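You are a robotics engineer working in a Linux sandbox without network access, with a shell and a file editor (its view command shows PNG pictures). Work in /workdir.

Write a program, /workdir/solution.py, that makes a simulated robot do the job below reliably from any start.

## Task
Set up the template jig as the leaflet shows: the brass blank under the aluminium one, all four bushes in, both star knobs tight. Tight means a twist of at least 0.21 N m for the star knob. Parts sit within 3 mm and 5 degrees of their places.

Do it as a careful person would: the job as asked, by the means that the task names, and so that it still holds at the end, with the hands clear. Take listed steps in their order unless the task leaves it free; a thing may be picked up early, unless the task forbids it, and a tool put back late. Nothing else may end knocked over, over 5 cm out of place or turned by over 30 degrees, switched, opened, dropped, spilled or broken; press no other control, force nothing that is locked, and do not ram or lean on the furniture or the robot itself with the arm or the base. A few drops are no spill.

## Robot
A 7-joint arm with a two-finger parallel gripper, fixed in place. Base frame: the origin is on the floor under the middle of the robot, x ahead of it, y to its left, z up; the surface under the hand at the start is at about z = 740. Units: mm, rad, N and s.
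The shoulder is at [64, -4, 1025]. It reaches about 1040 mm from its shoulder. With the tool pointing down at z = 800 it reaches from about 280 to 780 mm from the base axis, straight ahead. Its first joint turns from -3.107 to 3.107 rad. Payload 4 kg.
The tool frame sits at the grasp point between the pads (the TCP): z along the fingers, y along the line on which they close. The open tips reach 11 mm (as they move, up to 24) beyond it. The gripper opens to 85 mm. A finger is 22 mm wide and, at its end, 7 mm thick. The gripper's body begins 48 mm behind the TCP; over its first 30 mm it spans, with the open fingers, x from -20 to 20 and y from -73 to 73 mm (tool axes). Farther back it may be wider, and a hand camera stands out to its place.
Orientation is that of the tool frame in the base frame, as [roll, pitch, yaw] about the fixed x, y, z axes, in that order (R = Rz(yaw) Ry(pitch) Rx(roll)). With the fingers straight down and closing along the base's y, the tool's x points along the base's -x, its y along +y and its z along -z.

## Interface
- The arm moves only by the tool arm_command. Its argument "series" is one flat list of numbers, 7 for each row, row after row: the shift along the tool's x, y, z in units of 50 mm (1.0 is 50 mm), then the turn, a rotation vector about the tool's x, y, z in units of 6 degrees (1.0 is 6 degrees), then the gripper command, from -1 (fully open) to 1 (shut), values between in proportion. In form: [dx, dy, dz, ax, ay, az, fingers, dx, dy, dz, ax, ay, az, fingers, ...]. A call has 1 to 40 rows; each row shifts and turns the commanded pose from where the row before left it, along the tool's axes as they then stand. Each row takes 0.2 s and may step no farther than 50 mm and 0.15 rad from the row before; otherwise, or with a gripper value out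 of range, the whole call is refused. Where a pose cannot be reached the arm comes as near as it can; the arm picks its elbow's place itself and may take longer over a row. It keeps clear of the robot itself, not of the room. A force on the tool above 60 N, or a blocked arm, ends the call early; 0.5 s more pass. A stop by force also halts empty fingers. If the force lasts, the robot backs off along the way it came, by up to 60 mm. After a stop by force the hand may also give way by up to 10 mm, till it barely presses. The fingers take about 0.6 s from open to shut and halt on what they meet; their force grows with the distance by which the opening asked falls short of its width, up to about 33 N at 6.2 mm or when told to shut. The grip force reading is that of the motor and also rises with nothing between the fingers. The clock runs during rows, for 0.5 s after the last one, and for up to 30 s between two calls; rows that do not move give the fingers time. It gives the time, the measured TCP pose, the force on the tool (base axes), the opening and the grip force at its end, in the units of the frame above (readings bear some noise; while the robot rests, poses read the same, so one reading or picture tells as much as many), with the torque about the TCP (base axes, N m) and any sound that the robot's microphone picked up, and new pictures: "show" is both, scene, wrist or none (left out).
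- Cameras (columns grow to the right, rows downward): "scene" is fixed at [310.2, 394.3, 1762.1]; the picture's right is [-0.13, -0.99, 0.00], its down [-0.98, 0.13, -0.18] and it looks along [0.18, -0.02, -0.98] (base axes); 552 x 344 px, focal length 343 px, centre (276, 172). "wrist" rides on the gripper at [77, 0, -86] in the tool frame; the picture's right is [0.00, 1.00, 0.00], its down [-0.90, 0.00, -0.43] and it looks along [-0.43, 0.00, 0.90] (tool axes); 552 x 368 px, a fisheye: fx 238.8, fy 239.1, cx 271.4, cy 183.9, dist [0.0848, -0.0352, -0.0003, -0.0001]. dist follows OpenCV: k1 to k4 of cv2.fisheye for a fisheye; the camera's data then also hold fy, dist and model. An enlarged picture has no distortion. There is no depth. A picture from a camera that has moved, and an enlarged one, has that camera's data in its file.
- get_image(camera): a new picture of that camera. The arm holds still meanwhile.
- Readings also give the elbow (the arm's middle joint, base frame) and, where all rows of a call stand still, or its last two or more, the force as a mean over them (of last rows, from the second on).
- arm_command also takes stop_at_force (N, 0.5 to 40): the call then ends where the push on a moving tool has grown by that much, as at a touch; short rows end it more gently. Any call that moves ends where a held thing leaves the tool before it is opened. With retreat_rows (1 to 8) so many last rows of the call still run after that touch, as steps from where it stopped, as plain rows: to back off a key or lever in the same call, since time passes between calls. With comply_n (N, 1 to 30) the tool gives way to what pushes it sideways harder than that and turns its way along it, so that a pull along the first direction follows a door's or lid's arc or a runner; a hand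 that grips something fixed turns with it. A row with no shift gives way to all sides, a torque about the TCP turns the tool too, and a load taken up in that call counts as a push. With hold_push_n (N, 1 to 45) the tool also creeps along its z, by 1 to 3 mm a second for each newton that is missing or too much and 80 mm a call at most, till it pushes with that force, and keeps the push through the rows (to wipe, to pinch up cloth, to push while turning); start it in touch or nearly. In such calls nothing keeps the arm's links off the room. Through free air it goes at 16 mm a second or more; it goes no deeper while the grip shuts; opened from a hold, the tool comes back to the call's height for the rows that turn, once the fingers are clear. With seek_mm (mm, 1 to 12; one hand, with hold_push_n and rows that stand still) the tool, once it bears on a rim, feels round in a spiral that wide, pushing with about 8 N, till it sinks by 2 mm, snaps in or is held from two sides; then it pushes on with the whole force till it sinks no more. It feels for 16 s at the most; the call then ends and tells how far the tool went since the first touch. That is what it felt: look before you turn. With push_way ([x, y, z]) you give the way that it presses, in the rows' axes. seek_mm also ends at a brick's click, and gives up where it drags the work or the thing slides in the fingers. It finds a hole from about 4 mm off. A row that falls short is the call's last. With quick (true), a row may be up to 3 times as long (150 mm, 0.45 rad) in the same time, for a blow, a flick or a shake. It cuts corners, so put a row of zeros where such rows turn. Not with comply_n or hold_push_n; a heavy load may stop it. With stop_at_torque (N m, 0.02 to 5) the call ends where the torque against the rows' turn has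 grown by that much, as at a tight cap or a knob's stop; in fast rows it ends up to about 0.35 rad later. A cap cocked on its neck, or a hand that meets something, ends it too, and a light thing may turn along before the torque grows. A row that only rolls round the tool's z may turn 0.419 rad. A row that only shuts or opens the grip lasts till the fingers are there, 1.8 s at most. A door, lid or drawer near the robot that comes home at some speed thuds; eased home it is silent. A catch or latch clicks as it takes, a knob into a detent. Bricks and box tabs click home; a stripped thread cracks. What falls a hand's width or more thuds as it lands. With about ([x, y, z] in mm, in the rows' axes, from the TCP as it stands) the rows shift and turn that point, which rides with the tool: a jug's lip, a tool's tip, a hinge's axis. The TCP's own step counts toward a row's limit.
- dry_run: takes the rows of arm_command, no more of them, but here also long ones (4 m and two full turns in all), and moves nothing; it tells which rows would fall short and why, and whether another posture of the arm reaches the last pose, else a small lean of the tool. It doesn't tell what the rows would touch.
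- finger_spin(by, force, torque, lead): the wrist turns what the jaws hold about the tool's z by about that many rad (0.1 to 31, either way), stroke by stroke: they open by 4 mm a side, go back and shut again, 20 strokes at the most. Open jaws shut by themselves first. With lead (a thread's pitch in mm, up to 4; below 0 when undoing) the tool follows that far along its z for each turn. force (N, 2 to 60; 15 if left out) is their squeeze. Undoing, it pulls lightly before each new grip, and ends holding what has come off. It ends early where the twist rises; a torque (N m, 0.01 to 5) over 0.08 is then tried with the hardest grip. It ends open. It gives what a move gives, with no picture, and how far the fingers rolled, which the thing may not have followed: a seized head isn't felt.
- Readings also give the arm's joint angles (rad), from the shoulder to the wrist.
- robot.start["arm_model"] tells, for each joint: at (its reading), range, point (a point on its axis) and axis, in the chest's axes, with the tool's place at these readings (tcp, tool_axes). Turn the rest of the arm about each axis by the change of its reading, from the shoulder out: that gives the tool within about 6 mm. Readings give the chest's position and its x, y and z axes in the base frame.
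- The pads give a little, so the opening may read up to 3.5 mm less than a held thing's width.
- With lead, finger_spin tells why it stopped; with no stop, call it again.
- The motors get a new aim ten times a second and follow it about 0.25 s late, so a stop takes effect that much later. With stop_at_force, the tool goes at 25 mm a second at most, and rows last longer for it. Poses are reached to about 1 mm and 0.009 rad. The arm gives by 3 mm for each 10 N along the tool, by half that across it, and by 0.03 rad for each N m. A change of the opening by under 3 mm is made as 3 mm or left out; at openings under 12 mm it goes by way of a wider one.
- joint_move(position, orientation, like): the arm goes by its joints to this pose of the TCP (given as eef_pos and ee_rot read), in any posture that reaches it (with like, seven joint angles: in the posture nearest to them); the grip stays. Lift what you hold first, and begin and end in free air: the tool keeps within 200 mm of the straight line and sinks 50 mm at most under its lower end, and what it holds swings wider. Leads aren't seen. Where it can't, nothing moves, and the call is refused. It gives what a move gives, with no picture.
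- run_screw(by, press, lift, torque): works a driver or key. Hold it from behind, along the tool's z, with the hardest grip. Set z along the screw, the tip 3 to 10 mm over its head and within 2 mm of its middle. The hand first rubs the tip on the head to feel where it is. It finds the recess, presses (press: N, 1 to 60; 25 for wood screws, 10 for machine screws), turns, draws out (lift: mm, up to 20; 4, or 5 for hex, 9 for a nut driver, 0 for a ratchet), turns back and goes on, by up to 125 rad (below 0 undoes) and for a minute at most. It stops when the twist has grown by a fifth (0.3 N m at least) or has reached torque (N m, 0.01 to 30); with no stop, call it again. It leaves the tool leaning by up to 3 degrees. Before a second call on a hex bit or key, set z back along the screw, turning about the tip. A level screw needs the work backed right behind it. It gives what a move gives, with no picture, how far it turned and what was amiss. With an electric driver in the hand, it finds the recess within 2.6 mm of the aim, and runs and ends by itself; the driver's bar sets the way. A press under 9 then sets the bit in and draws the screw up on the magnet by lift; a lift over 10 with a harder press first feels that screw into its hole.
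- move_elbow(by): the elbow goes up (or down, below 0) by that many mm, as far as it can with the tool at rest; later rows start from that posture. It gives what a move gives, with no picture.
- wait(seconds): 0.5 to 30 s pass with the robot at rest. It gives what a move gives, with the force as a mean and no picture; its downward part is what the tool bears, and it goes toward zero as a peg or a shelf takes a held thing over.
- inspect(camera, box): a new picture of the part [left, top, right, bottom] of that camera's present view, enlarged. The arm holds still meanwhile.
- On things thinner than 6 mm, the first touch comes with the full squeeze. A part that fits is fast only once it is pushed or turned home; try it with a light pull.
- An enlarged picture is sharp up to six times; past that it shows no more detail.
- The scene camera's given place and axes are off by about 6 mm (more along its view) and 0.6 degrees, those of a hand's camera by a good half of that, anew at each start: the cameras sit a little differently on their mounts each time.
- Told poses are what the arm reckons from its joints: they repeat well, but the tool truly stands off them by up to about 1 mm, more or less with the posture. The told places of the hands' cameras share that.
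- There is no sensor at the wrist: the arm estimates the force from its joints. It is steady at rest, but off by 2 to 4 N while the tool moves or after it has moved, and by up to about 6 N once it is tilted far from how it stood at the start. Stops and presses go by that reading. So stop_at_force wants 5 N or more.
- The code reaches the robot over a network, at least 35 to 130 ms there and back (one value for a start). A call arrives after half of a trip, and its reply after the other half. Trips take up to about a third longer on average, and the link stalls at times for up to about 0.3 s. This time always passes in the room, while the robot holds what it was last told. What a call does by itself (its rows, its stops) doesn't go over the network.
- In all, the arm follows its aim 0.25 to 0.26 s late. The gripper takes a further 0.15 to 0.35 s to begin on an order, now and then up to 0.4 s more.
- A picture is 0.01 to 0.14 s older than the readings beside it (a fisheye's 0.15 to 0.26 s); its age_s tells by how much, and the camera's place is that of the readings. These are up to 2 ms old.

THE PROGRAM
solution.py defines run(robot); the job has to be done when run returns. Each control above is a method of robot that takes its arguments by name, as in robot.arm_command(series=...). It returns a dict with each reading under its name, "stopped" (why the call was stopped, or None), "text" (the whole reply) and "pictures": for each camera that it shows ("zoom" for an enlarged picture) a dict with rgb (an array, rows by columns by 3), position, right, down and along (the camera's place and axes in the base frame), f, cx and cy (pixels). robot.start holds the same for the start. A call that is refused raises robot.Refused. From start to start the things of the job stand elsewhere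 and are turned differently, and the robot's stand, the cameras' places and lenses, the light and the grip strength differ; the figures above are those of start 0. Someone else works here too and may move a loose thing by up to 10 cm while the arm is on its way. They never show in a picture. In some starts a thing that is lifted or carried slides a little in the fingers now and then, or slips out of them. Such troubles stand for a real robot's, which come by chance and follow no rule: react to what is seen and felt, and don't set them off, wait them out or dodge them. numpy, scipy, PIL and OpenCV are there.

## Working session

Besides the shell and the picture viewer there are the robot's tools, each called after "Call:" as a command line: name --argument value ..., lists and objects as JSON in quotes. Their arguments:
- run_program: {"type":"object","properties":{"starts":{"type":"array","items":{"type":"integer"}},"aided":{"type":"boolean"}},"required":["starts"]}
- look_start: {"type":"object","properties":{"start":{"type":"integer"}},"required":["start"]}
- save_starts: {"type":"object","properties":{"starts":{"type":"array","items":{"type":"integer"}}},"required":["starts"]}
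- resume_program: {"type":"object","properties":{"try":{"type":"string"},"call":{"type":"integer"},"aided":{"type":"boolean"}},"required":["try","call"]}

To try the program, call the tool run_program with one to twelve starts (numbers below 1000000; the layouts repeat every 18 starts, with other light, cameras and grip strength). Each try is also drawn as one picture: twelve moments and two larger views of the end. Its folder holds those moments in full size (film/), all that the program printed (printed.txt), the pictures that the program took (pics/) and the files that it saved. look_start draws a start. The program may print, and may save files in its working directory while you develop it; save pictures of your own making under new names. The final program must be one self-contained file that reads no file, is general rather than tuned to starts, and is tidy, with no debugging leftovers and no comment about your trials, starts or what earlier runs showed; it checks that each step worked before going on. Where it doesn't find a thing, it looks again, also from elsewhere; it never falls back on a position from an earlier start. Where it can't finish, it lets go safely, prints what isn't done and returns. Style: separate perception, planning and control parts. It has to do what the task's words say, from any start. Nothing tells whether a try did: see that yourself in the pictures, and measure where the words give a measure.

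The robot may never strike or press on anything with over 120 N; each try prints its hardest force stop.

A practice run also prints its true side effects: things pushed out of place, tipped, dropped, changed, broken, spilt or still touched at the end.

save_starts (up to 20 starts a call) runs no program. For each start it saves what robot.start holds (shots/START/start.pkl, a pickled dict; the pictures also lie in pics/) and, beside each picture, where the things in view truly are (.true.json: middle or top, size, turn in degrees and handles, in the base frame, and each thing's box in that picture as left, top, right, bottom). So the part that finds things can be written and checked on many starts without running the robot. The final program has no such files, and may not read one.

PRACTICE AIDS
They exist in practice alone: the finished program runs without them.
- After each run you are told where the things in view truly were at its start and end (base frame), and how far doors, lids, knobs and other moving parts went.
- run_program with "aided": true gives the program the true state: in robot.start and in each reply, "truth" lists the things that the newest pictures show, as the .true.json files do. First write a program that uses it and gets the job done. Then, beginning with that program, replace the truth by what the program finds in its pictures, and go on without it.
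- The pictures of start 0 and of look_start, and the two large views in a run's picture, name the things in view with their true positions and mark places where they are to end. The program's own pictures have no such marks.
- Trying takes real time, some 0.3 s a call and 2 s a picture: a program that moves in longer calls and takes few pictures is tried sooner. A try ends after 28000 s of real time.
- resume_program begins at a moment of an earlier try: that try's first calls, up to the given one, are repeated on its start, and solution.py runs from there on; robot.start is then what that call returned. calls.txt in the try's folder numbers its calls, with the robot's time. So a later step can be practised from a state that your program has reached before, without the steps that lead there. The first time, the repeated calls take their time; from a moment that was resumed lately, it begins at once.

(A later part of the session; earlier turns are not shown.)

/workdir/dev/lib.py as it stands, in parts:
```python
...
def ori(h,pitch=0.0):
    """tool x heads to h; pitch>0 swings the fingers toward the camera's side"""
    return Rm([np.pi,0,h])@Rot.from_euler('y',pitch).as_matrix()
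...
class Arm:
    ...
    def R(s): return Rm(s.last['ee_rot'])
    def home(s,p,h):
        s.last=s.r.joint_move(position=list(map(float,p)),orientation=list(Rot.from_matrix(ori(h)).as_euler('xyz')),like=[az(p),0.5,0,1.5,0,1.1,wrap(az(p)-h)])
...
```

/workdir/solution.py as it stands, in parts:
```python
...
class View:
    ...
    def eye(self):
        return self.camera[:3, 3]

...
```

Call:
run_program --starts '[0,4,14]'

```text
start 0: the program ran to its end; ended at 513 s after 263 calls; force stops 0; side effects: none; picture: runs/016_start0/film.png
truly, at the start (base frame, mm): locating pin middle [541.0, 522.0, 766.0], turned -90.0 degrees; locating pin middle [541.0, 478.0, 766.0], turned -90.0 degrees; brown backing board middle [658.0, 190.0, 755.0], turned -90.0 degrees; brass blank middle [486.0, 5.0, 753.0], turned -90.0 degrees; long aluminium blank middle [658.0, 5.0, 753.0], turned -90.0 degrees; red drill template middle [572.0, 5.0, 756.0], turned -90.0 degrees; large drill bush middle [587.0, 370.0, 749.0], turned 58.0 degrees; small drill bush middle [576.0, 164.0, 749.0], turned -75.0 degrees; small drill bush middle [381.0, 234.0, 749.0], turned -55.0 degrees; large drill bush middle [463.0, 453.0, 749.0], turned -131.0 degrees; blue heel spacer middle [513.0, 561.0, 750.0], turned -80.0 degrees; strap clamp middle [305.0, 448.0, 745.0], turned 88.0 degrees; blue heel spacer middle [418.0, 529.0, 750.0], turned 122.0 degrees; strap clamp middle [641.0, 273.0, 745.0], turned 98.0 degrees; star knob middle [646.0, 403.0, 754.0], turned -127.0 degrees; star knob middle [334.0, 301.0, 754.0], turned -38.0 degrees
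truly, at the end (base frame, mm): locating pin middle [500.0, 313.0, 767.0], turned -101.0 degrees; locating pin middle [500.0, 207.0, 767.0], turned -93.0 degrees; brown backing board middle [501.0, 260.0, 759.0], turned -90.0 degrees; brass blank middle [501.0, 260.0, 763.0], turned -90.0 degrees; long aluminium blank middle [500.0, 260.0, 766.0], turned -90.0 degrees; red drill template middle [500.0, 261.0, 772.0], turned -90.0 degrees; large drill bush middle [587.0, 370.0, 749.0], turned 58.0 degrees; small drill bush middle [499.0, 250.0, 777.0], turned -76.0 degrees; small drill bush middle [381.0, 234.0, 749.0], turned -55.0 degrees; large drill bush middle [463.0, 453.0, 749.0], turned -131.0 degrees; blue heel spacer middle [513.0, 561.0, 750.0], turned -80.0 degrees; strap clamp middle [305.0, 448.0, 745.0], turned 88.0 degrees; blue heel spacer middle [418.0, 529.0, 750.0], turned 122.0 degrees; strap clamp middle [641.0, 273.0, 745.0], turned 98.0 degrees; star knob middle [646.0, 403.0, 754.0], turned -127.0 degrees; star knob middle [334.0, 301.0, 754.0], turned -38.0 degrees
ide [0. 0. 0.]
  #164 settled [0.46 0.49 0.93]
  #165 down [0.56 0.89 1.13] of 29.9 F [-0.7, 0.3, 2.4] stopped in row 3: the for
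  #169 hand score 0.62 off [5.4  0.02 0.65] [ 0.1 -5.  -0. ]
  #169 guide [0. 0. 0.]
  #176 settled [0.3  0.56 1.25]
  #177 down [0.8  0.66 1.25] of 30.2 F [0.1, -0.5, 1.5] stopped in row 3: the for
  #181 hand score 0.57 off [-0.23  0.04  0.06] [-0.  -4.9 -0. ]
  #181 guide [ 0.08  0.2  -0.06]
  #188 settled [-0.54  0.69  1.06]
  #189 down [-0.14  0.89  0.66] of 30.1 F [-0.6, 0.4, 0.9] stopped in row 3: the for
Trying again: the aluminium blank does not go down.
  #193 hand score 0.60 off [-0.08  0.    0.83] [-0.  -1.6 -0. ]
  #193 guide [0. 0. 0.]
  #195 down [  -8.34 -431.21  -39.44] of 5.0 F [1.9, 1.7, 5.2] 
#203 pick aluminium blank at [658.21   4.92 753.12] cost 2.2 lean 0.1/0.0 play 6.0 short 4.7 op 55.9 seat
  #205 hand score 0.83 off [-0.15  0.22 -0.39] [-0.1 -0.1 -0. ]
  #205 guide [0. 0. 0.]
  #207 settled [-0.18 -0.12 -0.02]
  #208 down [ -0.08   0.28 -24.32] of 29.0 F [-0.2, -1.1, 2.5] stopped in row 11: the fo
  #212 back score 0.88 off [-0.06  0.02 -0.1 ] [-0.4  0.1  0.1]
#221 pick drill template at [572.27   4.63 755.72] cost 2.1 lean 0.1/0.0 play 6.0 short 3.7 op 55.9 seat
  #223 hand score 0.73 off [ 0.34  0.17 -0.51] [-0.1  0.1  0.1]
  #223 guide [0. 0. 0.]
  #230 settled [-0.31 -0.26 -0.6 ]
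  #231 down [ -0.81   0.64 -21.3 ] of 25.4 F [-1.9, -0.1, 2.8] stopped in row 10: the fo
  #235 back score 0.77 off [-0.73  0.48  0.3 ] [ 0.1 -0.  -0.1]
#241 pick small bush at [576.29 163.62 748.05] cost 0.8 lean 0.1/0.0 play 6.0 short 2.7 op 15.9 seat
  #243 hand score 0.68 off [-1.38  0.23  1.18] [ 0.2 -1.3  0. ]
  #243 guide [-0.6  -0.17  0.23]
  #244 settled [-0.08  0.01 -0.13]
  #245 down [ 0.22  0.51 -5.33] of 12.4 F [-0.7, -0.7, 2.1] stopped in row 5: the for
  #248 hand score 0.70 off [-0.47  0.17  0.41] [ 0.  -0.6  0. ]
  #248 guide [-0.29 -0.09  0.18]
  #255 settled [-0.6   0.56 -0.61]
  #256 down [ 0.2   0.06 -5.81] of 11.9 F [-0.8, -0.4, 2.4] stopped in row 5: the for
  #261 back score 0.81 off [-1.8  -0.04 -2.89] [0.4 0.4 0.6]
Stopping: the small bush lies where the hand cannot take it.
Not done: small bush not in place; small bush not in place; large bush not in place; large bush not in place; heel spacer not in place; heel spacer not in place; strap clamp not in place; strap clamp not in place; star knob not in place; star knob not in place; star knob not tight; star knob not tight
calls 264 real 731 cpu 41

start 4: the program ran to its end; ended at 381 s after 217 calls; force stops 0; side effects: none; picture: runs/016_start4/film.png
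truly, at the start (base frame, mm): locating pin middle [541.0, 522.0, 766.0], turned -90.0 degrees; locating pin middle [541.0, 478.0, 766.0], turned -90.0 degrees; brown backing board middle [658.0, 190.0, 755.0], turned -90.0 degrees; brass blank middle [486.0, 5.0, 753.0], turned -90.0 degrees; long aluminium blank middle [658.0, 5.0, 753.0], turned -90.0 degrees; red drill template middle [572.0, 5.0, 756.0], turned -90.0 degrees; large drill bush middle [627.0, 495.0, 749.0], turned 40.0 degrees; small drill bush middle [404.0, 306.0, 749.0], turned 70.0 degrees; small drill bush middle [355.0, 349.0, 749.0], turned 30.0 degrees; large drill bush middle [632.0, 422.0, 749.0], turned -75.0 degrees; blue heel spacer middle [629.0, 306.0, 750.0], turned 173.0 degrees; strap clamp middle [386.0, 442.0, 745.0], turned -170.0 degrees; blue heel spacer middle [675.0, 548.0, 750.0], turned -149.0 degrees; strap clamp middle [451.0, 553.0, 745.0], turned -43.0 degrees; star knob middle [538.0, 590.0, 754.0], turned 100.0 degrees; star knob middle [375.0, 516.0, 754.0], turned 62.0 degrees
truly, at the end (base frame, mm): locating pin middle [501.0, 314.0, 767.0], turned -101.0 degrees; locating pin middle [502.0, 208.0, 767.0], turned -79.0 degrees; brown backing board middle [501.0, 260.0, 759.0], turned -90.0 degrees; brass blank middle [502.0, 260.0, 763.0], turned -90.0 degrees; long aluminium blank middle [502.0, 261.0, 766.0], turned -90.0 degrees; red drill template middle [502.0, 261.0, 772.0], turned -90.0 degrees; large drill bush middle [627.0, 495.0, 749.0], turned 40.0 degrees; small drill bush middle [325.0, 309.0, 749.0], turned 115.0 degrees; small drill bush middle [502.0, 251.0, 777.0], turned 32.0 degrees; large drill bush middle [632.0, 422.0, 749.0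], turned -75.0 degrees; blue heel spacer middle [629.0, 306.0, 750.0], turned 173.0 degrees; strap clamp middle [386.0, 442.0, 745.0], turned -170.0 degrees; blue heel spacer middle [675.0, 548.0, 750.0], turned -149.0 degrees; strap clamp middle [451.0, 553.0, 745.0], turned -43.0 degrees; star knob middle [538.0, 590.0, 754.0], turned 100.0 degrees; star knob middle [375.0, 516.0, 754.0], turned 62.0 degrees
4 pick backing board at [657.99 190.23 754.94] cost 2.2 lean 0.1/0.0 play 6.0 short 3.2 op 56.2 seat
  #116 hand score 0.71 off [-0.14 -0.16 -0.47] [-0.  -0.3  0.1]
  #116 guide [0. 0. 0.]
  #123 settled [ 0.46 -0.17  0.75]
  #124 down [  0.06   0.33 -33.95] of 38.7 F [0.5, -0.3, 2.1] stopped in row 14: the fo
  #128 back score 0.74 off [0.22 0.55 0.48] [-0.1 -0.2 -0. ]
#134 pick brass blank at [486.36   5.28 753.42] cost 2.2 lean 0.2/0.0 play 6.0 short 4.7 op 56.2 seat
  #136 hand score 0.85 off [-0.19 -0.11 -0.2 ] [-0.1 -0.1  0. ]
  #136 guide [0. 0. 0.]
  #143 settled [-0.34  0.02  0.05]
  #144 down [ -0.04   0.52 -28.35] of 32.0 F [-0.5, 0.6, -1.5] stopped in row 12: the fo
  #148 back score 0.85 off [ 0.16  0.45 -0.38] [-0.5 -0.1  0.1]
#154 pick aluminium blank at [658.14   4.93 753.44] cost 2.2 lean 0.2/0.0 play 6.0 short 4.7 op 56.2 seat
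  #156 hand score 0.84 off [ 0.49 -0.13 -0.25] [-0.  -0.1 -0.2]
  #156 guide [0. 0. 0.]
  #160 settled [-0.02 -0.05 -0.17]
  #161 down [ -0.22  -0.35 -24.67] of 28.8 F [-0.3, 0.6, 1.7] stopped in row 11: the fo
  #165 back score 0.85 off [ 0.28 -0.25 -0.27] [-0.3  0.1  0.1]
#172 pick drill template at [572.06   4.91 755.99] cost 2.1 lean 0.1/0.0 play 6.0 short 3.7 op 56.2 seat
  #174 hand score 0.67 off [ 0.55 -0.16 -0.38] [-0.1  0.2  0.1]
  #174 guide [0. 0. 0.]
  #181 settled [-0.13  0.    1.2 ]
  #182 down [  0.17  -0.1  -23.4 ] of 27.2 F [1.0, 0.8, 0.8] stopped in row 11: the fo
  #186 back score 0.71 off [ 0.27 -0.17  0.44] [ 0.1 -0.2  0.1]
#193 pick small bush at [354.62 349.03 748.41] cost 0.8 lean 0.1/0.0 play 6.0 short 2.7 op 15.5 seat
  #195 hand score 0.69 off [-0.76 -0.04  0.65] [ 0.1 -1.6  0. ]
  #195 guide [-0.22  0.14 -0.01]
  #202 settled [-0.52  0.27  0.7 ]
  #203 down [-0.82  0.27 -4.4 ] of 13.2 F [0.1, -0.6, 2.4] stopped in row 4: the for
  #206 hand score 0.68 off [-0.14 -0.06  0.21] [ 0.1 -0.3  0. ]
  #206 guide [ 0.   -0.07 -0.03]
  #209 settled [ 0.11 -0.03  0.1 ]
  #210 down [-0.29 -0.33 -5.7 ] of 12.6 F [0.9, 0.5, -0.7] stopped in row 5: the for
  #215 back score 0.76 off [-0.37  1.02 -2.62] [ 0.6  1.  -1.1]
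Stopping: the small bush lies where the hand cannot take it.
Not done: small bush not in place; small bush not in place; large bush not in place; large bush not in place; heel spacer not in place; heel spacer not in place; strap clamp not in place; strap clamp not in place; star knob not in place; star knob not in place; star knob not tight; star knob not tight
calls 218 real 474 cpu 37

start 14: the program ran to its end; ended at 271 s after 160 calls; force stops 0; side effects: none; picture: runs/016_start14/film.png
truly, at the start (base frame, mm): locating pin middle [522.0, -541.0, 766.0], turned 180.0 degrees; locating pin middle [478.0, -541.0, 766.0], turned 180.0 degrees; brown backing board middle [190.0, -658.0, 755.0], turned 180.0 degrees; brass blank middle [5.0, -486.0, 753.0], turned 180.0 degrees; long aluminium blank middle [5.0, -658.0, 753.0], turned 180.0 degrees; red drill template middle [5.0, -572.0, 756.0], turned 180.0 degrees; large drill bush middle [234.0, -368.0, 749.0], turned 17.0 degrees; small drill bush middle [195.0, -592.0, 749.0], turned -94.0 degrees; small drill bush middle [231.0, -555.0, 749.0], turned 109.0 degrees; large drill bush middle [242.0, -414.0, 749.0], turned -121.0 degrees; blue heel spacer middle [144.0, -412.0, 750.0], turned -60.0 degrees; strap clamp middle [331.0, -622.0, 745.0], turned 57.0 degrees; blue heel spacer middle [374.0, -327.0, 750.0], turned 93.0 degrees; strap clamp middle [435.0, -692.0, 745.0], turned -127.0 degrees; star knob middle [581.0, -703.0, 754.0], turned 91.0 degrees; star knob middle [509.0, -364.0, 754.0], turned -50.0 degrees
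truly, at the end (base frame, mm): locating pin middle [313.0, -501.0, 766.0], turned 179.0 degrees; locating pin middle [207.0, -501.0, 766.0], turned 180.0 degrees; brown backing board middle [260.0, -501.0, 759.0], turned 180.0 degrees; brass blank middle [260.0, -501.0, 763.0], turned -180.0 degrees; long aluminium blank middle [5.0, -658.0, 753.0], turned 180.0 degrees; red drill template middle [5.0, -572.0, 756.0], turned 180.0 degrees; large drill bush middle [234.0, -368.0, 749.0], turned 17.0 degrees; small drill bush middle [195.0, -592.0, 749.0], turned -94.0 degrees; small drill bush middle [231.0, -555.0, 749.0], turned 109.0 degrees; large drill bush middle [242.0, -414.0, 749.0], turned -121.0 degrees; blue heel spacer middle [144.0, -412.0, 750.0], turned -60.0 degrees; strap clamp middle [331.0, -622.0, 745.0], turned 57.0 degrees; blue heel spacer middle [374.0, -327.0, 750.0], turned 93.0 degrees; strap clamp middle [435.0, -692.0, 745.0], turned -127.0 degrees; star knob middle [581.0, -703.0, 754.0], turned 91.0 degrees; star knob middle [509.0, -364.0, 754.0], turned -50.0 degrees
ocatin', 0.5), ('pin hol', 0.5), ('battens', 0.0), ('battens', 0.0), ('battens', 0.0), ('battens', 0.0), ('battens', 0.0)]
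#39 pick locating pin at [ 478.7  -540.52  765.62] cost 0.4 lean 0.1/0.0 play 6.0 short 0.0 op 10.0 seat
  #41 hand score 0.53 off [ 0.23  0.19 -0.28] [-0.1  0.1  0. ]
  #41 guide [0. 0. 0.]
  #48 settled [-0.36  0.68 -0.87]
  #49 down [ -0.36   0.18 -14.97] of 15.1 F [-0.7, 1.1, 0.2] 
  #53 back score 0.76 off [-0.28  0.15 -0.76] [-0.3 -0.4 -0. ]
#59 pick locating pin at [ 522.85 -540.47  765.66] cost 1.1 lean 11.9/12.0 play 6.0 short 0.0 op 10.0 seat
  #61 hand score 0.60 off [-0.41  0.03  1.05] [-0.2  0.5 -0.1]
  #61 guide [ 0.54  0.49 -0.01]
  #68 settled [-0.85  0.06  0.08]
  #69 down [-0.75 -0.14 -5.12] of 16.1 F [-0.6, 0.3, 0.3] stopped in row 4: the for
  #72 hand score 0.59 off [-0.51  0.    0.75] [-0.   0.2 -0. ]
  #72 guide [-0.06  0.52  0.05]
  #79 settled [-0.27 -0.04  0.07]
  #80 down [-0.27  0.16 -6.13] of 16.1 F [-1.5, 0.1, 0.8] stopped in row 5: the for
  #85 back score 0.75 off [ 0.68 -0.03 -0.7 ] [-0.7 -1.1  0. ]
#91 pick backing board at [ 191.02 -658.48  754.28] cost 2.2 lean 0.1/0.0 play 6.0 short 3.2 op 56.0 seat
  #93 hand score 0.72 off [ 0.21 -0.13 -0.32] [-0.   0.2  0.1]
  #93 guide [0. 0. 0.]
  #100 settled [-0.31 -0.03 -0.06]
  #101 down [ -0.31  -0.43 -32.36] of 37.9 F [-0.5, 2.9, 1.2] stopped in row 13: the fo
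  #105 back score 0.70 off [-0.35  0.33  0.3 ] [ 0.1 -0.   0.1]
#112 pick brass blank at [   5.83 -486.72  752.61] cost 2.2 lean 0.2/0.0 play 6.0 short 4.7 op 56.0 seat
  #114 hand score 0.82 off [ 0.03 -0.   -0.2 ] [-0.1  0.   0.3]
  #114 guide [0. 0. 0.]
  #117 settled [-0.11 -0.16 -0.06]
  #118 down [  0.29   0.14 -26.36] of 31.9 F [-0.7, 1.4, -2.3] stopped in row 11: the fo
  #122 back score 0.85 off [ 0.38  0.04 -0.44] [0.3 0.4 0.2]
Trying again: the aluminium blank is no longer where it was.
  #130 confirm [   6.21 -658.87  758.33] 0.59 tilt 5.5 -> (array([   5.8 , -658.66,  752.92]), 0.9, np.float64(0.6))
  #138 confirm [   8.65 -598.3   736.47] 0.49 tilt 2.8 -> None
Stopping: no aluminium blank is to be found.
Not done: aluminium blank not in place; drill template not in place; small bush not in place; small bush not in place; large bush not in place; large bush not in place; heel spacer not in place; heel spacer not in place; strap clamp not in place; strap clamp not in place; star knob not in place; star knob not in place; star knob not tight; star knob not tight
calls 161 real 293 cpu 41
```

```bash
cd /workdir; sed -n '3,32p' runs/016_start0/printed.txt | cut -c1-130; python3 - <<'E'
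import pickle,numpy as np
np.set_printoptions(precision=2,suppress=True,linewidth=200)
from scipy.spatial.transform import Rotation as R
L=pickle.load(open('runs/016_start14/log.pkl','rb'))
last=None
for i,(n,k,o) in enumerate(L):
    if 'eef_pos' in o:
        if last is not None and (41<i<50 or 61<i<81) and n=='arm_command':
            s=np.array(k['series']).reshape(-1,7); Rm=R.from_euler('xyz',last['ee_rot']).as_matrix()
            print(i,len(s),'cmd',Rm@s[:,:3].sum(0)*50,'got',np.array(o['eef_pos'])-last['eef_pos'],'rot',Rm@s[:,3:6].sum(0)*104.7,(R.from_euler('xyz',o['ee_rot'])*R.from_euler('xyz',last['ee_rot']).inv()).as_rotvec()*1000,round(o['t']-last['t'],1))
        last=o
print(L[69][2]['stopped'])
E
```

```text
#37 pick locating pin at [540.94 477.51 766.51] cost 0.3 lean 0.1/0.0 play 6.0 short 0.0 op 10.0 seat
  #39 hand score 0.75 off [-0.09  0.39  0.1 ] [ 0.4  0.1 -0. ]
  #39 guide [0. 0. 0.]
  #46 settled [-0.36 -0.15 -0.32]
  #47 down [ -0.06  -0.35 -14.72] of 15.7 F [-0.9, -0.5, 2.4] 
  #51 back score 0.84 off [-0.19 -0.37 -1.13] [ 0.2 -0.2  0. ]
#57 pick locating pin at [541.13 521.77 766.45] cost 1.1 lean 0.0/0.0 play 6.0 short 0.0 op 10.0 seat
  #59 hand score 0.68 off [-0.83  0.12  0.65] [0.1 0.3 0. ]
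  #59 guide [-0.02 -0.37 -0.01]
  #66 settled [-0.31  0.04 -0.06]
  #67 down [ 0.19 -0.06 -5.06] of 15.9 F [-1.6, -1.2, 1.7] stopped in row 4: the for
  #70 hand score 0.70 off [-0.15  0.01  0.22] [-0.1  0.1  0. ]
  #70 guide [-0.24 -0.1   0.06]
  #77 settled [ 0.03 -0.73  0.34]
  #78 down [ -0.07  -0.43 -15.66] of 16.3 F [-0.8, -1.3, 2.9] 
  #82 back score 0.85 off [ 0.17 -0.32 -0.95] [ 0.3 -0.2 -0.1]
#89 pick backing board at [658.29 190.19 754.78] cost 2.2 lean 0.1/0.0 play 6.0 short 3.2 op 55.9 seat
  #91 hand score 0.75 off [0.08 0.15 2.65] [-0.  -0.1 -0.4]
  #91 guide [0. 0. 0.]
  #92 settled [-0.11 -0.01  0.  ]
  #93 down [ -0.01   0.29 -36.  ] of 38.0 F [0.5, 0.3, 6.3] 
  #97 back score 0.77 off [0.03 0.34 0.56] [ 0.1 -0.1  0.2]
#103 pick brass blank at [486.2    4.79 752.97] cost 2.2 lean 0.2/0.0 play 6.0 short 4.7 op 55.9 seat
  #105 hand score 0.87 off [-0.15  0.17 -0.72] [ 0.  -0.1  0. ]
  #105 guide [0. 0. 0.]
  #112 settled [-0.16 -0.73 -0.25]
  #113 down [ -0.26  -0.73 -27.55] of 31.8 F [-0.1, 1.0, 0.7] stopped in row 12: the fo
  #117 back score 0.85 off [-0.35 -0.76 -0.48] [-0.4  0.5  0. ]
Trying again: the aluminium blank is no longer where it was.
  #125 confirm [658.61   5.26 759.41] 0.59 tilt 5.8 -> (array([657.97,   4.99, 753.35]), 0.94, np.float64(0.2))
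42 4 cmd [ -0.05  -0.18 -12.13] got [ -0.5  -0.5 -11.8] rot [ 1.8  -1.11 -5.26] [  0.   0. -11.] 1.6
43 3 cmd [ 0.46  0.32 -0.33] got [ 1.2  0.6 -0.1] rot [ 1.8  -1.12  5.74] [-1.42 -1.41  9.  ] 1.2
44 3 cmd [-0.74 -0.28 -0.23] got [-1.3 -0.7 -0.2] rot [ 3.22  0.31 -3.26] [ 5.78 -5.79 -9.  ] 1.1
45 3 cmd [ 0.56  0.42 -0.03] got [ 0.9  0.8 -0.1] rot [-2.55  6.09  5.75] [-5.78  5.79  9.  ] 1.2
46 3 cmd [-0.34 -0.38  0.07] got [-0.7 -0.8 -0.3] rot [ 3.22  0.31 -3.26] [ 7.76  4.98 -0.01] 1.1
47 3 cmd [0.36 0.42 0.37] got [0.8 0.1 0.9] rot [-4.55 -4.66 -3.25] [-7.78 -4.94 -8.99] 1.2
48 3 cmd [-0.44  0.32 -0.53] got [-0.8  1.  -1.4] rot [3.22 0.29 5.74] [-0.  0.  9.] 1.2
49 7 cmd [ -0.     0.   -15.13] got [  0.   -0.5 -14.1] rot [-0. -0.  0.] [0. 0. 0.] 1.9
62 4 cmd [  0.48   0.91 -11.68] got [ -0.1   1.  -11.8] rot [6.83 8.17 2.52] [ 8.54 11.26  5.59] 1.6
63 3 cmd [ 0.55 -0.06  0.12] got [ 0.4 -0.7 -0.1] rot [-1.72 -3.08 -3.08] [-7.75 -4.99  0.6 ] 1.2
64 3 cmd [0.15 0.64 0.22] got [0.3 1.2 0.2] rot [ 6.03  1.89 -3.67] [  6.39   6.34 -10.  ] 1.1
65 3 cmd [-0.15 -0.56  0.02] got [-0.5 -0.8  0.2] rot [-0.36 -4.47  6.31] [ 7.59 -7.67  9.15] 1.2
66 3 cmd [ 0.35  0.24 -0.18] got [-0.1  0.2  0. ] rot [-7.95  3.17 -2.86] [-13.98   1.26   0.8 ] 1.2
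67 3 cmd [ 0.45  0.04 -0.18] got [1.2 0.1 0. ] rot [ 6.03  1.89 -3.67] [  6.39   6.34 -11.  ] 1.1
68 3 cmd [-0.75 -0.06 -0.18] got [-1.6  0.  -0.1] rot [-0.36 -4.47  7.31] [-6.39 -6.34 11.  ] 1.2
69 7 cmd [ -0.     0.   -16.08] got [ 0.1 -0.2 -5.2] rot [-0. -0.  0.] [0. 0. 0.] 1.4
70 4 cmd [ 0.   -0.   11.12] got [ 0.8 -0.2 11.2] rot [-0. -0.  0.] [-0. -0. -2.] 1.3
71 7 cmd [-0.55 -0.22  6.94] got [-0.6 -0.4  7.3] rot [ 6.26  2.14 -5.16] [11.18 -1.34 -6.19] 2.0
73 4 cmd [  0.29   0.44 -12.47] got [  0.3   1.1 -12.7] rot [-2.16  5.74  0.96] [-3.38  9.08  7.24] 1.6
74 3 cmd [-0.03 -0.66  0.23] got [-0.8 -0.7  0.2] rot [ 1.2  -3.34 -6.27] [-0. -0. -9.] 1.2
75 3 cmd [0.77 0.04 0.03] got [ 1.3 -0.2  0. ] rot [ 1.18 -3.35  2.72] [ 4.75 -7.7  -0.25] 1.1
76 3 cmd [-0.53  0.24  0.03] got [-0.5  0.5 -0.6] rot [-3.58  4.35  2.97] [-5.47  7.    0.24] 1.2
77 3 cmd [-0.03 -0.26  0.63] got [-0.2 -0.3  1.2] rot [ 1.9  -2.65  2.73] [ 4.79 -7.68  8.76] 1.1
78 3 cmd [ 0.17  0.04 -0.57] got [-0.1 -0.1 -0.3] rot [-2.89  5.03 -6.03] [-4.08  8.38 -8.76] 1.2
79 3 cmd [ 0.27  0.14 -0.27] got [ 0.   0.1 -0.2] rot [ 1.18 -3.35  2.72] [0. 0. 0.] 1.1
80 7 cmd [ -0.     0.   -16.07] got [ 0.   0.2 -6.2] rot [ 0.  0. -0.] [0. 0. 0.] 1.6
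stopped in row 4: the force on the tool changed by as much as was asked; the commanded pose now lies on the row's line, as far along as the tool got
```

```bash
cd /workdir; cat > dev/exp5.py <<'E'
def run(robot):
    a=Arm(robot); rng=np.random.default_rng(0)
    a.home([501,260,860],np.pi/2); R=ori(np.pi/2); aim=np.array([501,260,860.])
    def go(pts,still=2,**kw):
        nonlocal aim
        rows=[]
        for p in pts:
            p=np.array(p,float); rows+=list(R.T@(p-aim)/50)+[0,0,0,-1]; aim=p
        a.last=robot.arm_command(series=[float(v) for v in rows]+[0,0,0,0,0,0,-1]*still,**kw)
        return a.p-aim
    def rot(): return np.round(Rot.from_matrix(a.R@R.T).as_rotvec()*1000)
    c=np.array([501,260,830.]); print('first',go([c]),rot())
    for ax in range(2):
        out=[]
        for k in [1,2,3,4,5,6,7,8,7,6,5,4,3,2,1,0]:
            go([c+np.eye(3)[ax]*0.25*k],still=1); out.append(np.round(a.p-c,1).tolist())
        print('steps',ax,out)
    for name,path in (('down',[[0,0,8],[0,0,4],[0,0,0]]),('diag',[[4,-4,8],[4,-4,8],[2,-2,4],[0,0,0]]),('dither',[[3,-3,3],[-2.2,2.2,-2.2],[1.5,-1.5,1.5],[-1,1,-1],[.5,-.5,.5],[0,0,0]])):
        for i in range(5):
            g=c+rng.normal(size=3)*[1,1,0]; go([g+rng.normal(size=3)*5],still=0)
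            e=go([g+q for q in path]); r=rot(); print(name,e,r,end=' ')
            e=go([g-[0,0,2],g-[0,0,4]],still=1,stop_at_force=7); print('then 4 down',e,rot())
    for gain in (1,0.6):
      for i in range(5):
        g=c+rng.normal(size=3)*[1,1,0]; go([g+rng.normal(size=3)*[1,1,0]+[0,0,12]],still=0); go([g]); out=[]
        for k in range(5):
            e=(a.p-g)*[1,1,0]; out.append(round(float(np.linalg.norm(e)),2)); go([aim-gain*e],still=1)
        print('loop',gain,out)
E
cat dev/lib.py dev/exp5.py > solution.py
```

```text
(no output)
```

Call:
run_program --starts '[0]'

```text
start 0: the program ran to its end; ended at 172 s after 149 calls; force stops 0; side effects: none; picture: runs/017_start0/film.png
truly, at the start (base frame, mm): locating pin middle [541.0, 522.0, 766.0], turned -90.0 degrees; locating pin middle [541.0, 478.0, 766.0], turned -90.0 degrees; brown backing board middle [658.0, 190.0, 755.0], turned -90.0 degrees; brass blank middle [486.0, 5.0, 753.0], turned -90.0 degrees; long aluminium blank middle [658.0, 5.0, 753.0], turned -90.0 degrees; red drill template middle [572.0, 5.0, 756.0], turned -90.0 degrees; large drill bush middle [587.0, 370.0, 749.0], turned 58.0 degrees; small drill bush middle [576.0, 164.0, 749.0], turned -75.0 degrees; small drill bush middle [381.0, 234.0, 749.0], turned -55.0 degrees; large drill bush middle [463.0, 453.0, 749.0], turned -131.0 degrees; blue heel spacer middle [513.0, 561.0, 750.0], turned -80.0 degrees; strap clamp middle [305.0, 448.0, 745.0], turned 88.0 degrees; blue heel spacer middle [418.0, 529.0, 750.0], turned 122.0 degrees; strap clamp middle [641.0, 273.0, 745.0], turned 98.0 degrees; star knob middle [646.0, 403.0, 754.0], turned -127.0 degrees; star knob middle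 [334.0, 301.0, 754.0], turned -38.0 degrees
truly, at the end (base frame, mm): brown backing board middle [658.0, 190.0, 755.0], turned -90.0 degrees; brass blank middle [486.0, 5.0, 753.0], turned -90.0 degrees; long aluminium blank middle [658.0, 5.0, 753.0], turned -90.0 degrees; red drill template middle [572.0, 5.0, 756.0], turned -90.0 degrees; large drill bush middle [587.0, 370.0, 749.0], turned 58.0 degrees; small drill bush middle [576.0, 164.0, 749.0], turned -75.0 degrees; small drill bush middle [381.0, 234.0, 749.0], turned -55.0 degrees; large drill bush middle [463.0, 453.0, 749.0], turned -131.0 degrees; blue heel spacer middle [513.0, 561.0, 750.0], turned -80.0 degrees; strap clamp middle [305.0, 448.0, 745.0], turned 88.0 degrees; blue heel spacer middle [418.0, 529.0, 750.0], turned 122.0 degrees; strap clamp middle [641.0, 273.0, 745.0], turned 98.0 degrees; star knob middle [646.0, 403.0, 754.0], turned -127.0 degrees; star knob middle [334.0, 301.0, 754.0], turned -38.0 degrees; template jig leaflet middle [860.0, 296.0, 873.0], turned -90.0 degrees
first [-0.2  0.1 -0.1] [-2.  1.  1.]
steps 0 [[-0.2, 0.1, -0.1], [-0.3, -0.1, 0.0], [0.8, -0.2, -0.1], [0.9, -0.2, 0.0], [0.9, -0.2, 0.0], [0.9, -0.2, 0.0], [0.9, -0.2, 0.0], [1.7, -0.3, -0.4], [1.8, -0.3, -0.4], [1.8, -0.3, -0.4], [0.8, -0.4, -0.1], [0.8, -0.4, -0.2], [0.8, -0.4, -0.2], [0.8, -0.4, -0.2], [0.8, -0.4, -0.2], [-0.1, -0.2, -0.1]]
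steps 1 [[-0.1, -0.3, -0.2], [-0.1, -0.2, -0.1], [-0.1, 1.0, -0.1], [-0.1, 0.9, 0.0], [-0.1, 0.9, 0.0], [-0.1, 0.9, 0.0], [-0.1, 0.9, 0.0], [0.2, 1.9, -0.2], [0.2, 1.9, -0.1], [0.2, 1.9, -0.1], [0.0, 0.8, 0.0], [0.0, 0.8, -0.1], [0.0, 0.8, -0.1], [0.0, 0.8, -0.1], [0.0, 0.8, -0.1], [-0.1, -0.3, 0.0]]
down [ 0.07 -0.07  0.1 ] [-2.  1.  1.] then 4 down [0.27 0.03 0.2 ] [-2.  1.  1.]
down [ 0.4  -0.05  0.  ] [-2.  1.  1.] then 4 down [-0.5   0.25  0.3 ] [-2.  1.  1.]
down [ 0.33 -0.28  0.1 ] [-2.  1.  1.] then 4 down [-0.27 -0.18  0.2 ] [-2.  1.  1.]
down [ 0.09 -0.24  0.1 ] [-2.  1.  1.] then 4 down [ 0.09 -0.44 -0.2 ] [-2.  1.  1.]
down [ 0.3  -0.49  0.1 ] [-2.  1.  1.] then 4 down [ 0.3  -0.29 -0.3 ] [-2.  1.  1.]
diag [ 0.21 -0.39 -0.1 ] [-2.  1.  1.] then 4 down [ 0.41 -0.09  0.4 ] [-2.  1.  1.]
diag [-0.15  0.43 -0.2 ] [-2.  1.  1.] then 4 down [0.05 0.23 0.2 ] [-2.  1.  1.]
diag [ 0.35 -0.08  0.2 ] [-2.  1.  1.] then 4 down [ 0.55 -0.08 -0.4 ] [-2.  1.  1.]
diag [0.1  0.18 0.1 ] [-2.  1.  1.] then 4 down [ 0.2  -0.02 -0.1 ] [-2.  1.  1.]
diag [-0.11 -0.3   0.4 ] [-2.  1.  1.] then 4 down [0.09 0.   0.1 ] [-2.  1.  1.]
dither [0.44 0.07 0.6 ] [-2.  1.  1.] then 4 down [0.24 0.17 0.1 ] [-2.  1.  1.]
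dither [ 0.22  0.38 -0.1 ] [-2.  1.  1.] then 4 down [0.22 0.58 0.4 ] [-2.  1.  1.]
dither [-0.    0.42 -0.2 ] [-2.  1.  1.] then 4 down [0.3  0.52 0.1 ] [-2.  1.  1.]
dither [-0.05 -0.4  -0.1 ] [-2.  1.  1.] then 4 down [ 0.25 -0.2  -0.2 ] [-2.  1.  1.]
dither [0.18 0.17 0.  ] [-2.  1.  1.] then 4 down [0.28 0.27 0.1 ] [-2.  1.  1.]
loop 1 [0.61, 0.19, 0.15, 0.15, 0.15]
loop 1 [1.0, 0.12, 0.13, 0.13, 0.13]
loop 1 [0.48, 0.43, 0.54, 0.43, 0.43]
loop 1 [0.12, 0.22, 0.22, 0.22, 0.7]
loop 1 [0.26, 0.26, 0.26, 0.75, 0.37]
loop 0.6 [0.4, 0.4, 0.46, 1.13, 0.32]
loop 0.6 [0.89, 0.49, 0.4, 1.09, 0.55]
loop 0.6 [0.8, 0.66, 0.89, 0.92, 0.45]
loop 0.6 [0.65, 0.55, 1.23, 0.47, 0.41]
loop 0.6 [0.29, 0.2, 0.29, 0.75, 0.27]
```

```bash
cd /workdir; python3 - <<'E'
import pickle,numpy as np
np.set_printoptions(precision=2,suppress=True,linewidth=200)
from scipy.spatial.transform import Rotation as R
for d in ('016_start14','016_start4','016_start0'):
    L=pickle.load(open(f'runs/{d}/log.pkl','rb'))
    P=np.array([o['eef_pos'] for n,k,o in L if n=='arm_command' and not o['stopped'] and 'stop_at_force' not in k])
    E=np.array([o['ee_rot'] for n,k,o in L if n=='arm_command' and not o['stopped']])
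    for ax in range(3): print(d,ax,np.histogram((P[:,ax]+.05)%1,10,(0,1))[0], np.histogram((np.degrees(E[:,ax])/0.5+.05)%1,10,(0,1))[0])
L=pickle.load(open(f'runs/016_start14/log.pkl','rb'))
for i in list(range(41,50))+list(range(61,81)):
    o=L[i][2]
    if 'eef_pos' in o: print(i,o['eef_pos'],np.degrees(o['ee_rot']))
E
```

```text
016_start14 0 [ 7  5 12  7 14 12  6  6 11 13] [ 9  5 37  0  9  1 15  0 22 10]
016_start14 1 [11  5  9 16  8  4 10 15  6  9] [18  1 36  6 14  3  6  6 15  3]
016_start14 2 [11  8  7  9 13 12  9 12  5  7] [30  2 20  2 22  9  5  0 13  5]
016_start4 0 [ 9 16 13 14 13 19 12 13 17 11] [25 17 29  0 27  1 18  0 35 12]
016_start4 1 [15  9 14 14 18 22 10 14 15  6] [21  6 29 11 16 12 14  6 46  3]
016_start4 2 [17  7  9 22 15 19 20 11  8  9] [21 16 29 26 26  2 17  8 12  7]
016_start0 0 [13 12 13 14 12 15 26 22 18 18] [21 15 22  0 33 13 33  0 46 15]
016_start0 1 [11 18 20 16 14 13 21 19 20 11] [30  2 45  4 13 25 21 16 29 13]
016_start0 2 [27 11 10 19 15 21 13 12 19 16] [35 24 12 11 23  9 23  4 56  1]
42 [207.7, -501.3, 804.8] [179.91   0.11 -45.32]
43 [208.9, -500.7, 804.7] [179.91   0.   -44.81]
44 [207.6, -501.4, 804.5] [-179.62    0.    -45.32]
45 [208.5, -500.6, 804.4] [179.91   0.   -44.81]
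46 [207.8, -501.4, 804.1] [180.02   0.52 -44.81]
47 [208.6, -501.3, 805.0] [179.91   0.   -45.32]
48 [207.8, -500.3, 803.6] [179.91   0.   -44.81]
49 [207.8, -500.8, 789.5] [179.91   0.   -44.81]
62 [312.4, -499.2, 804.9] [-179.79  -11.29  -44.98]
63 [312.8, -499.9, 804.8] [-179.91  -11.8   -44.92]
64 [313.1, -498.7, 805.0] [-179.91  -11.29  -45.49]
65 [312.6, -499.5, 805.2] [-179.28  -11.29  -45.09]
66 [312.5, -499.3, 805.2] [-179.91  -11.8   -44.92]
67 [313.7, -499.2, 805.2] [-179.91  -11.29  -45.55]
68 [312.1, -499.2, 805.1] [-179.91  -11.8   -44.92]
69 [312.2, -499.4, 799.9] [-179.91  -11.8   -44.92]
70 [313.0, -499.6, 811.1] [-179.91  -11.8   -45.03]
71 [312.4, -500.0, 818.4] [-179.39  -11.4   -45.49]
73 [312.7, -498.9, 805.7] [-179.91  -11.17  -44.98]
74 [311.9, -499.6, 805.9] [-179.91  -11.17  -45.49]
75 [313.2, -499.8, 805.9] [-179.39  -11.29  -45.61]
76 [312.7, -499.3, 805.3] [-179.91  -11.23  -45.49]
77 [312.5, -499.6, 806.5] [-179.39  -11.34  -45.09]
78 [312.4, -499.7, 806.2] [-179.91  -11.17  -45.49]
79 [312.4, -499.6, 806.0] [-179.91  -11.17  -45.49]
80 [312.4, -499.4, 799.8] [-179.91  -11.17  -45.49]
```

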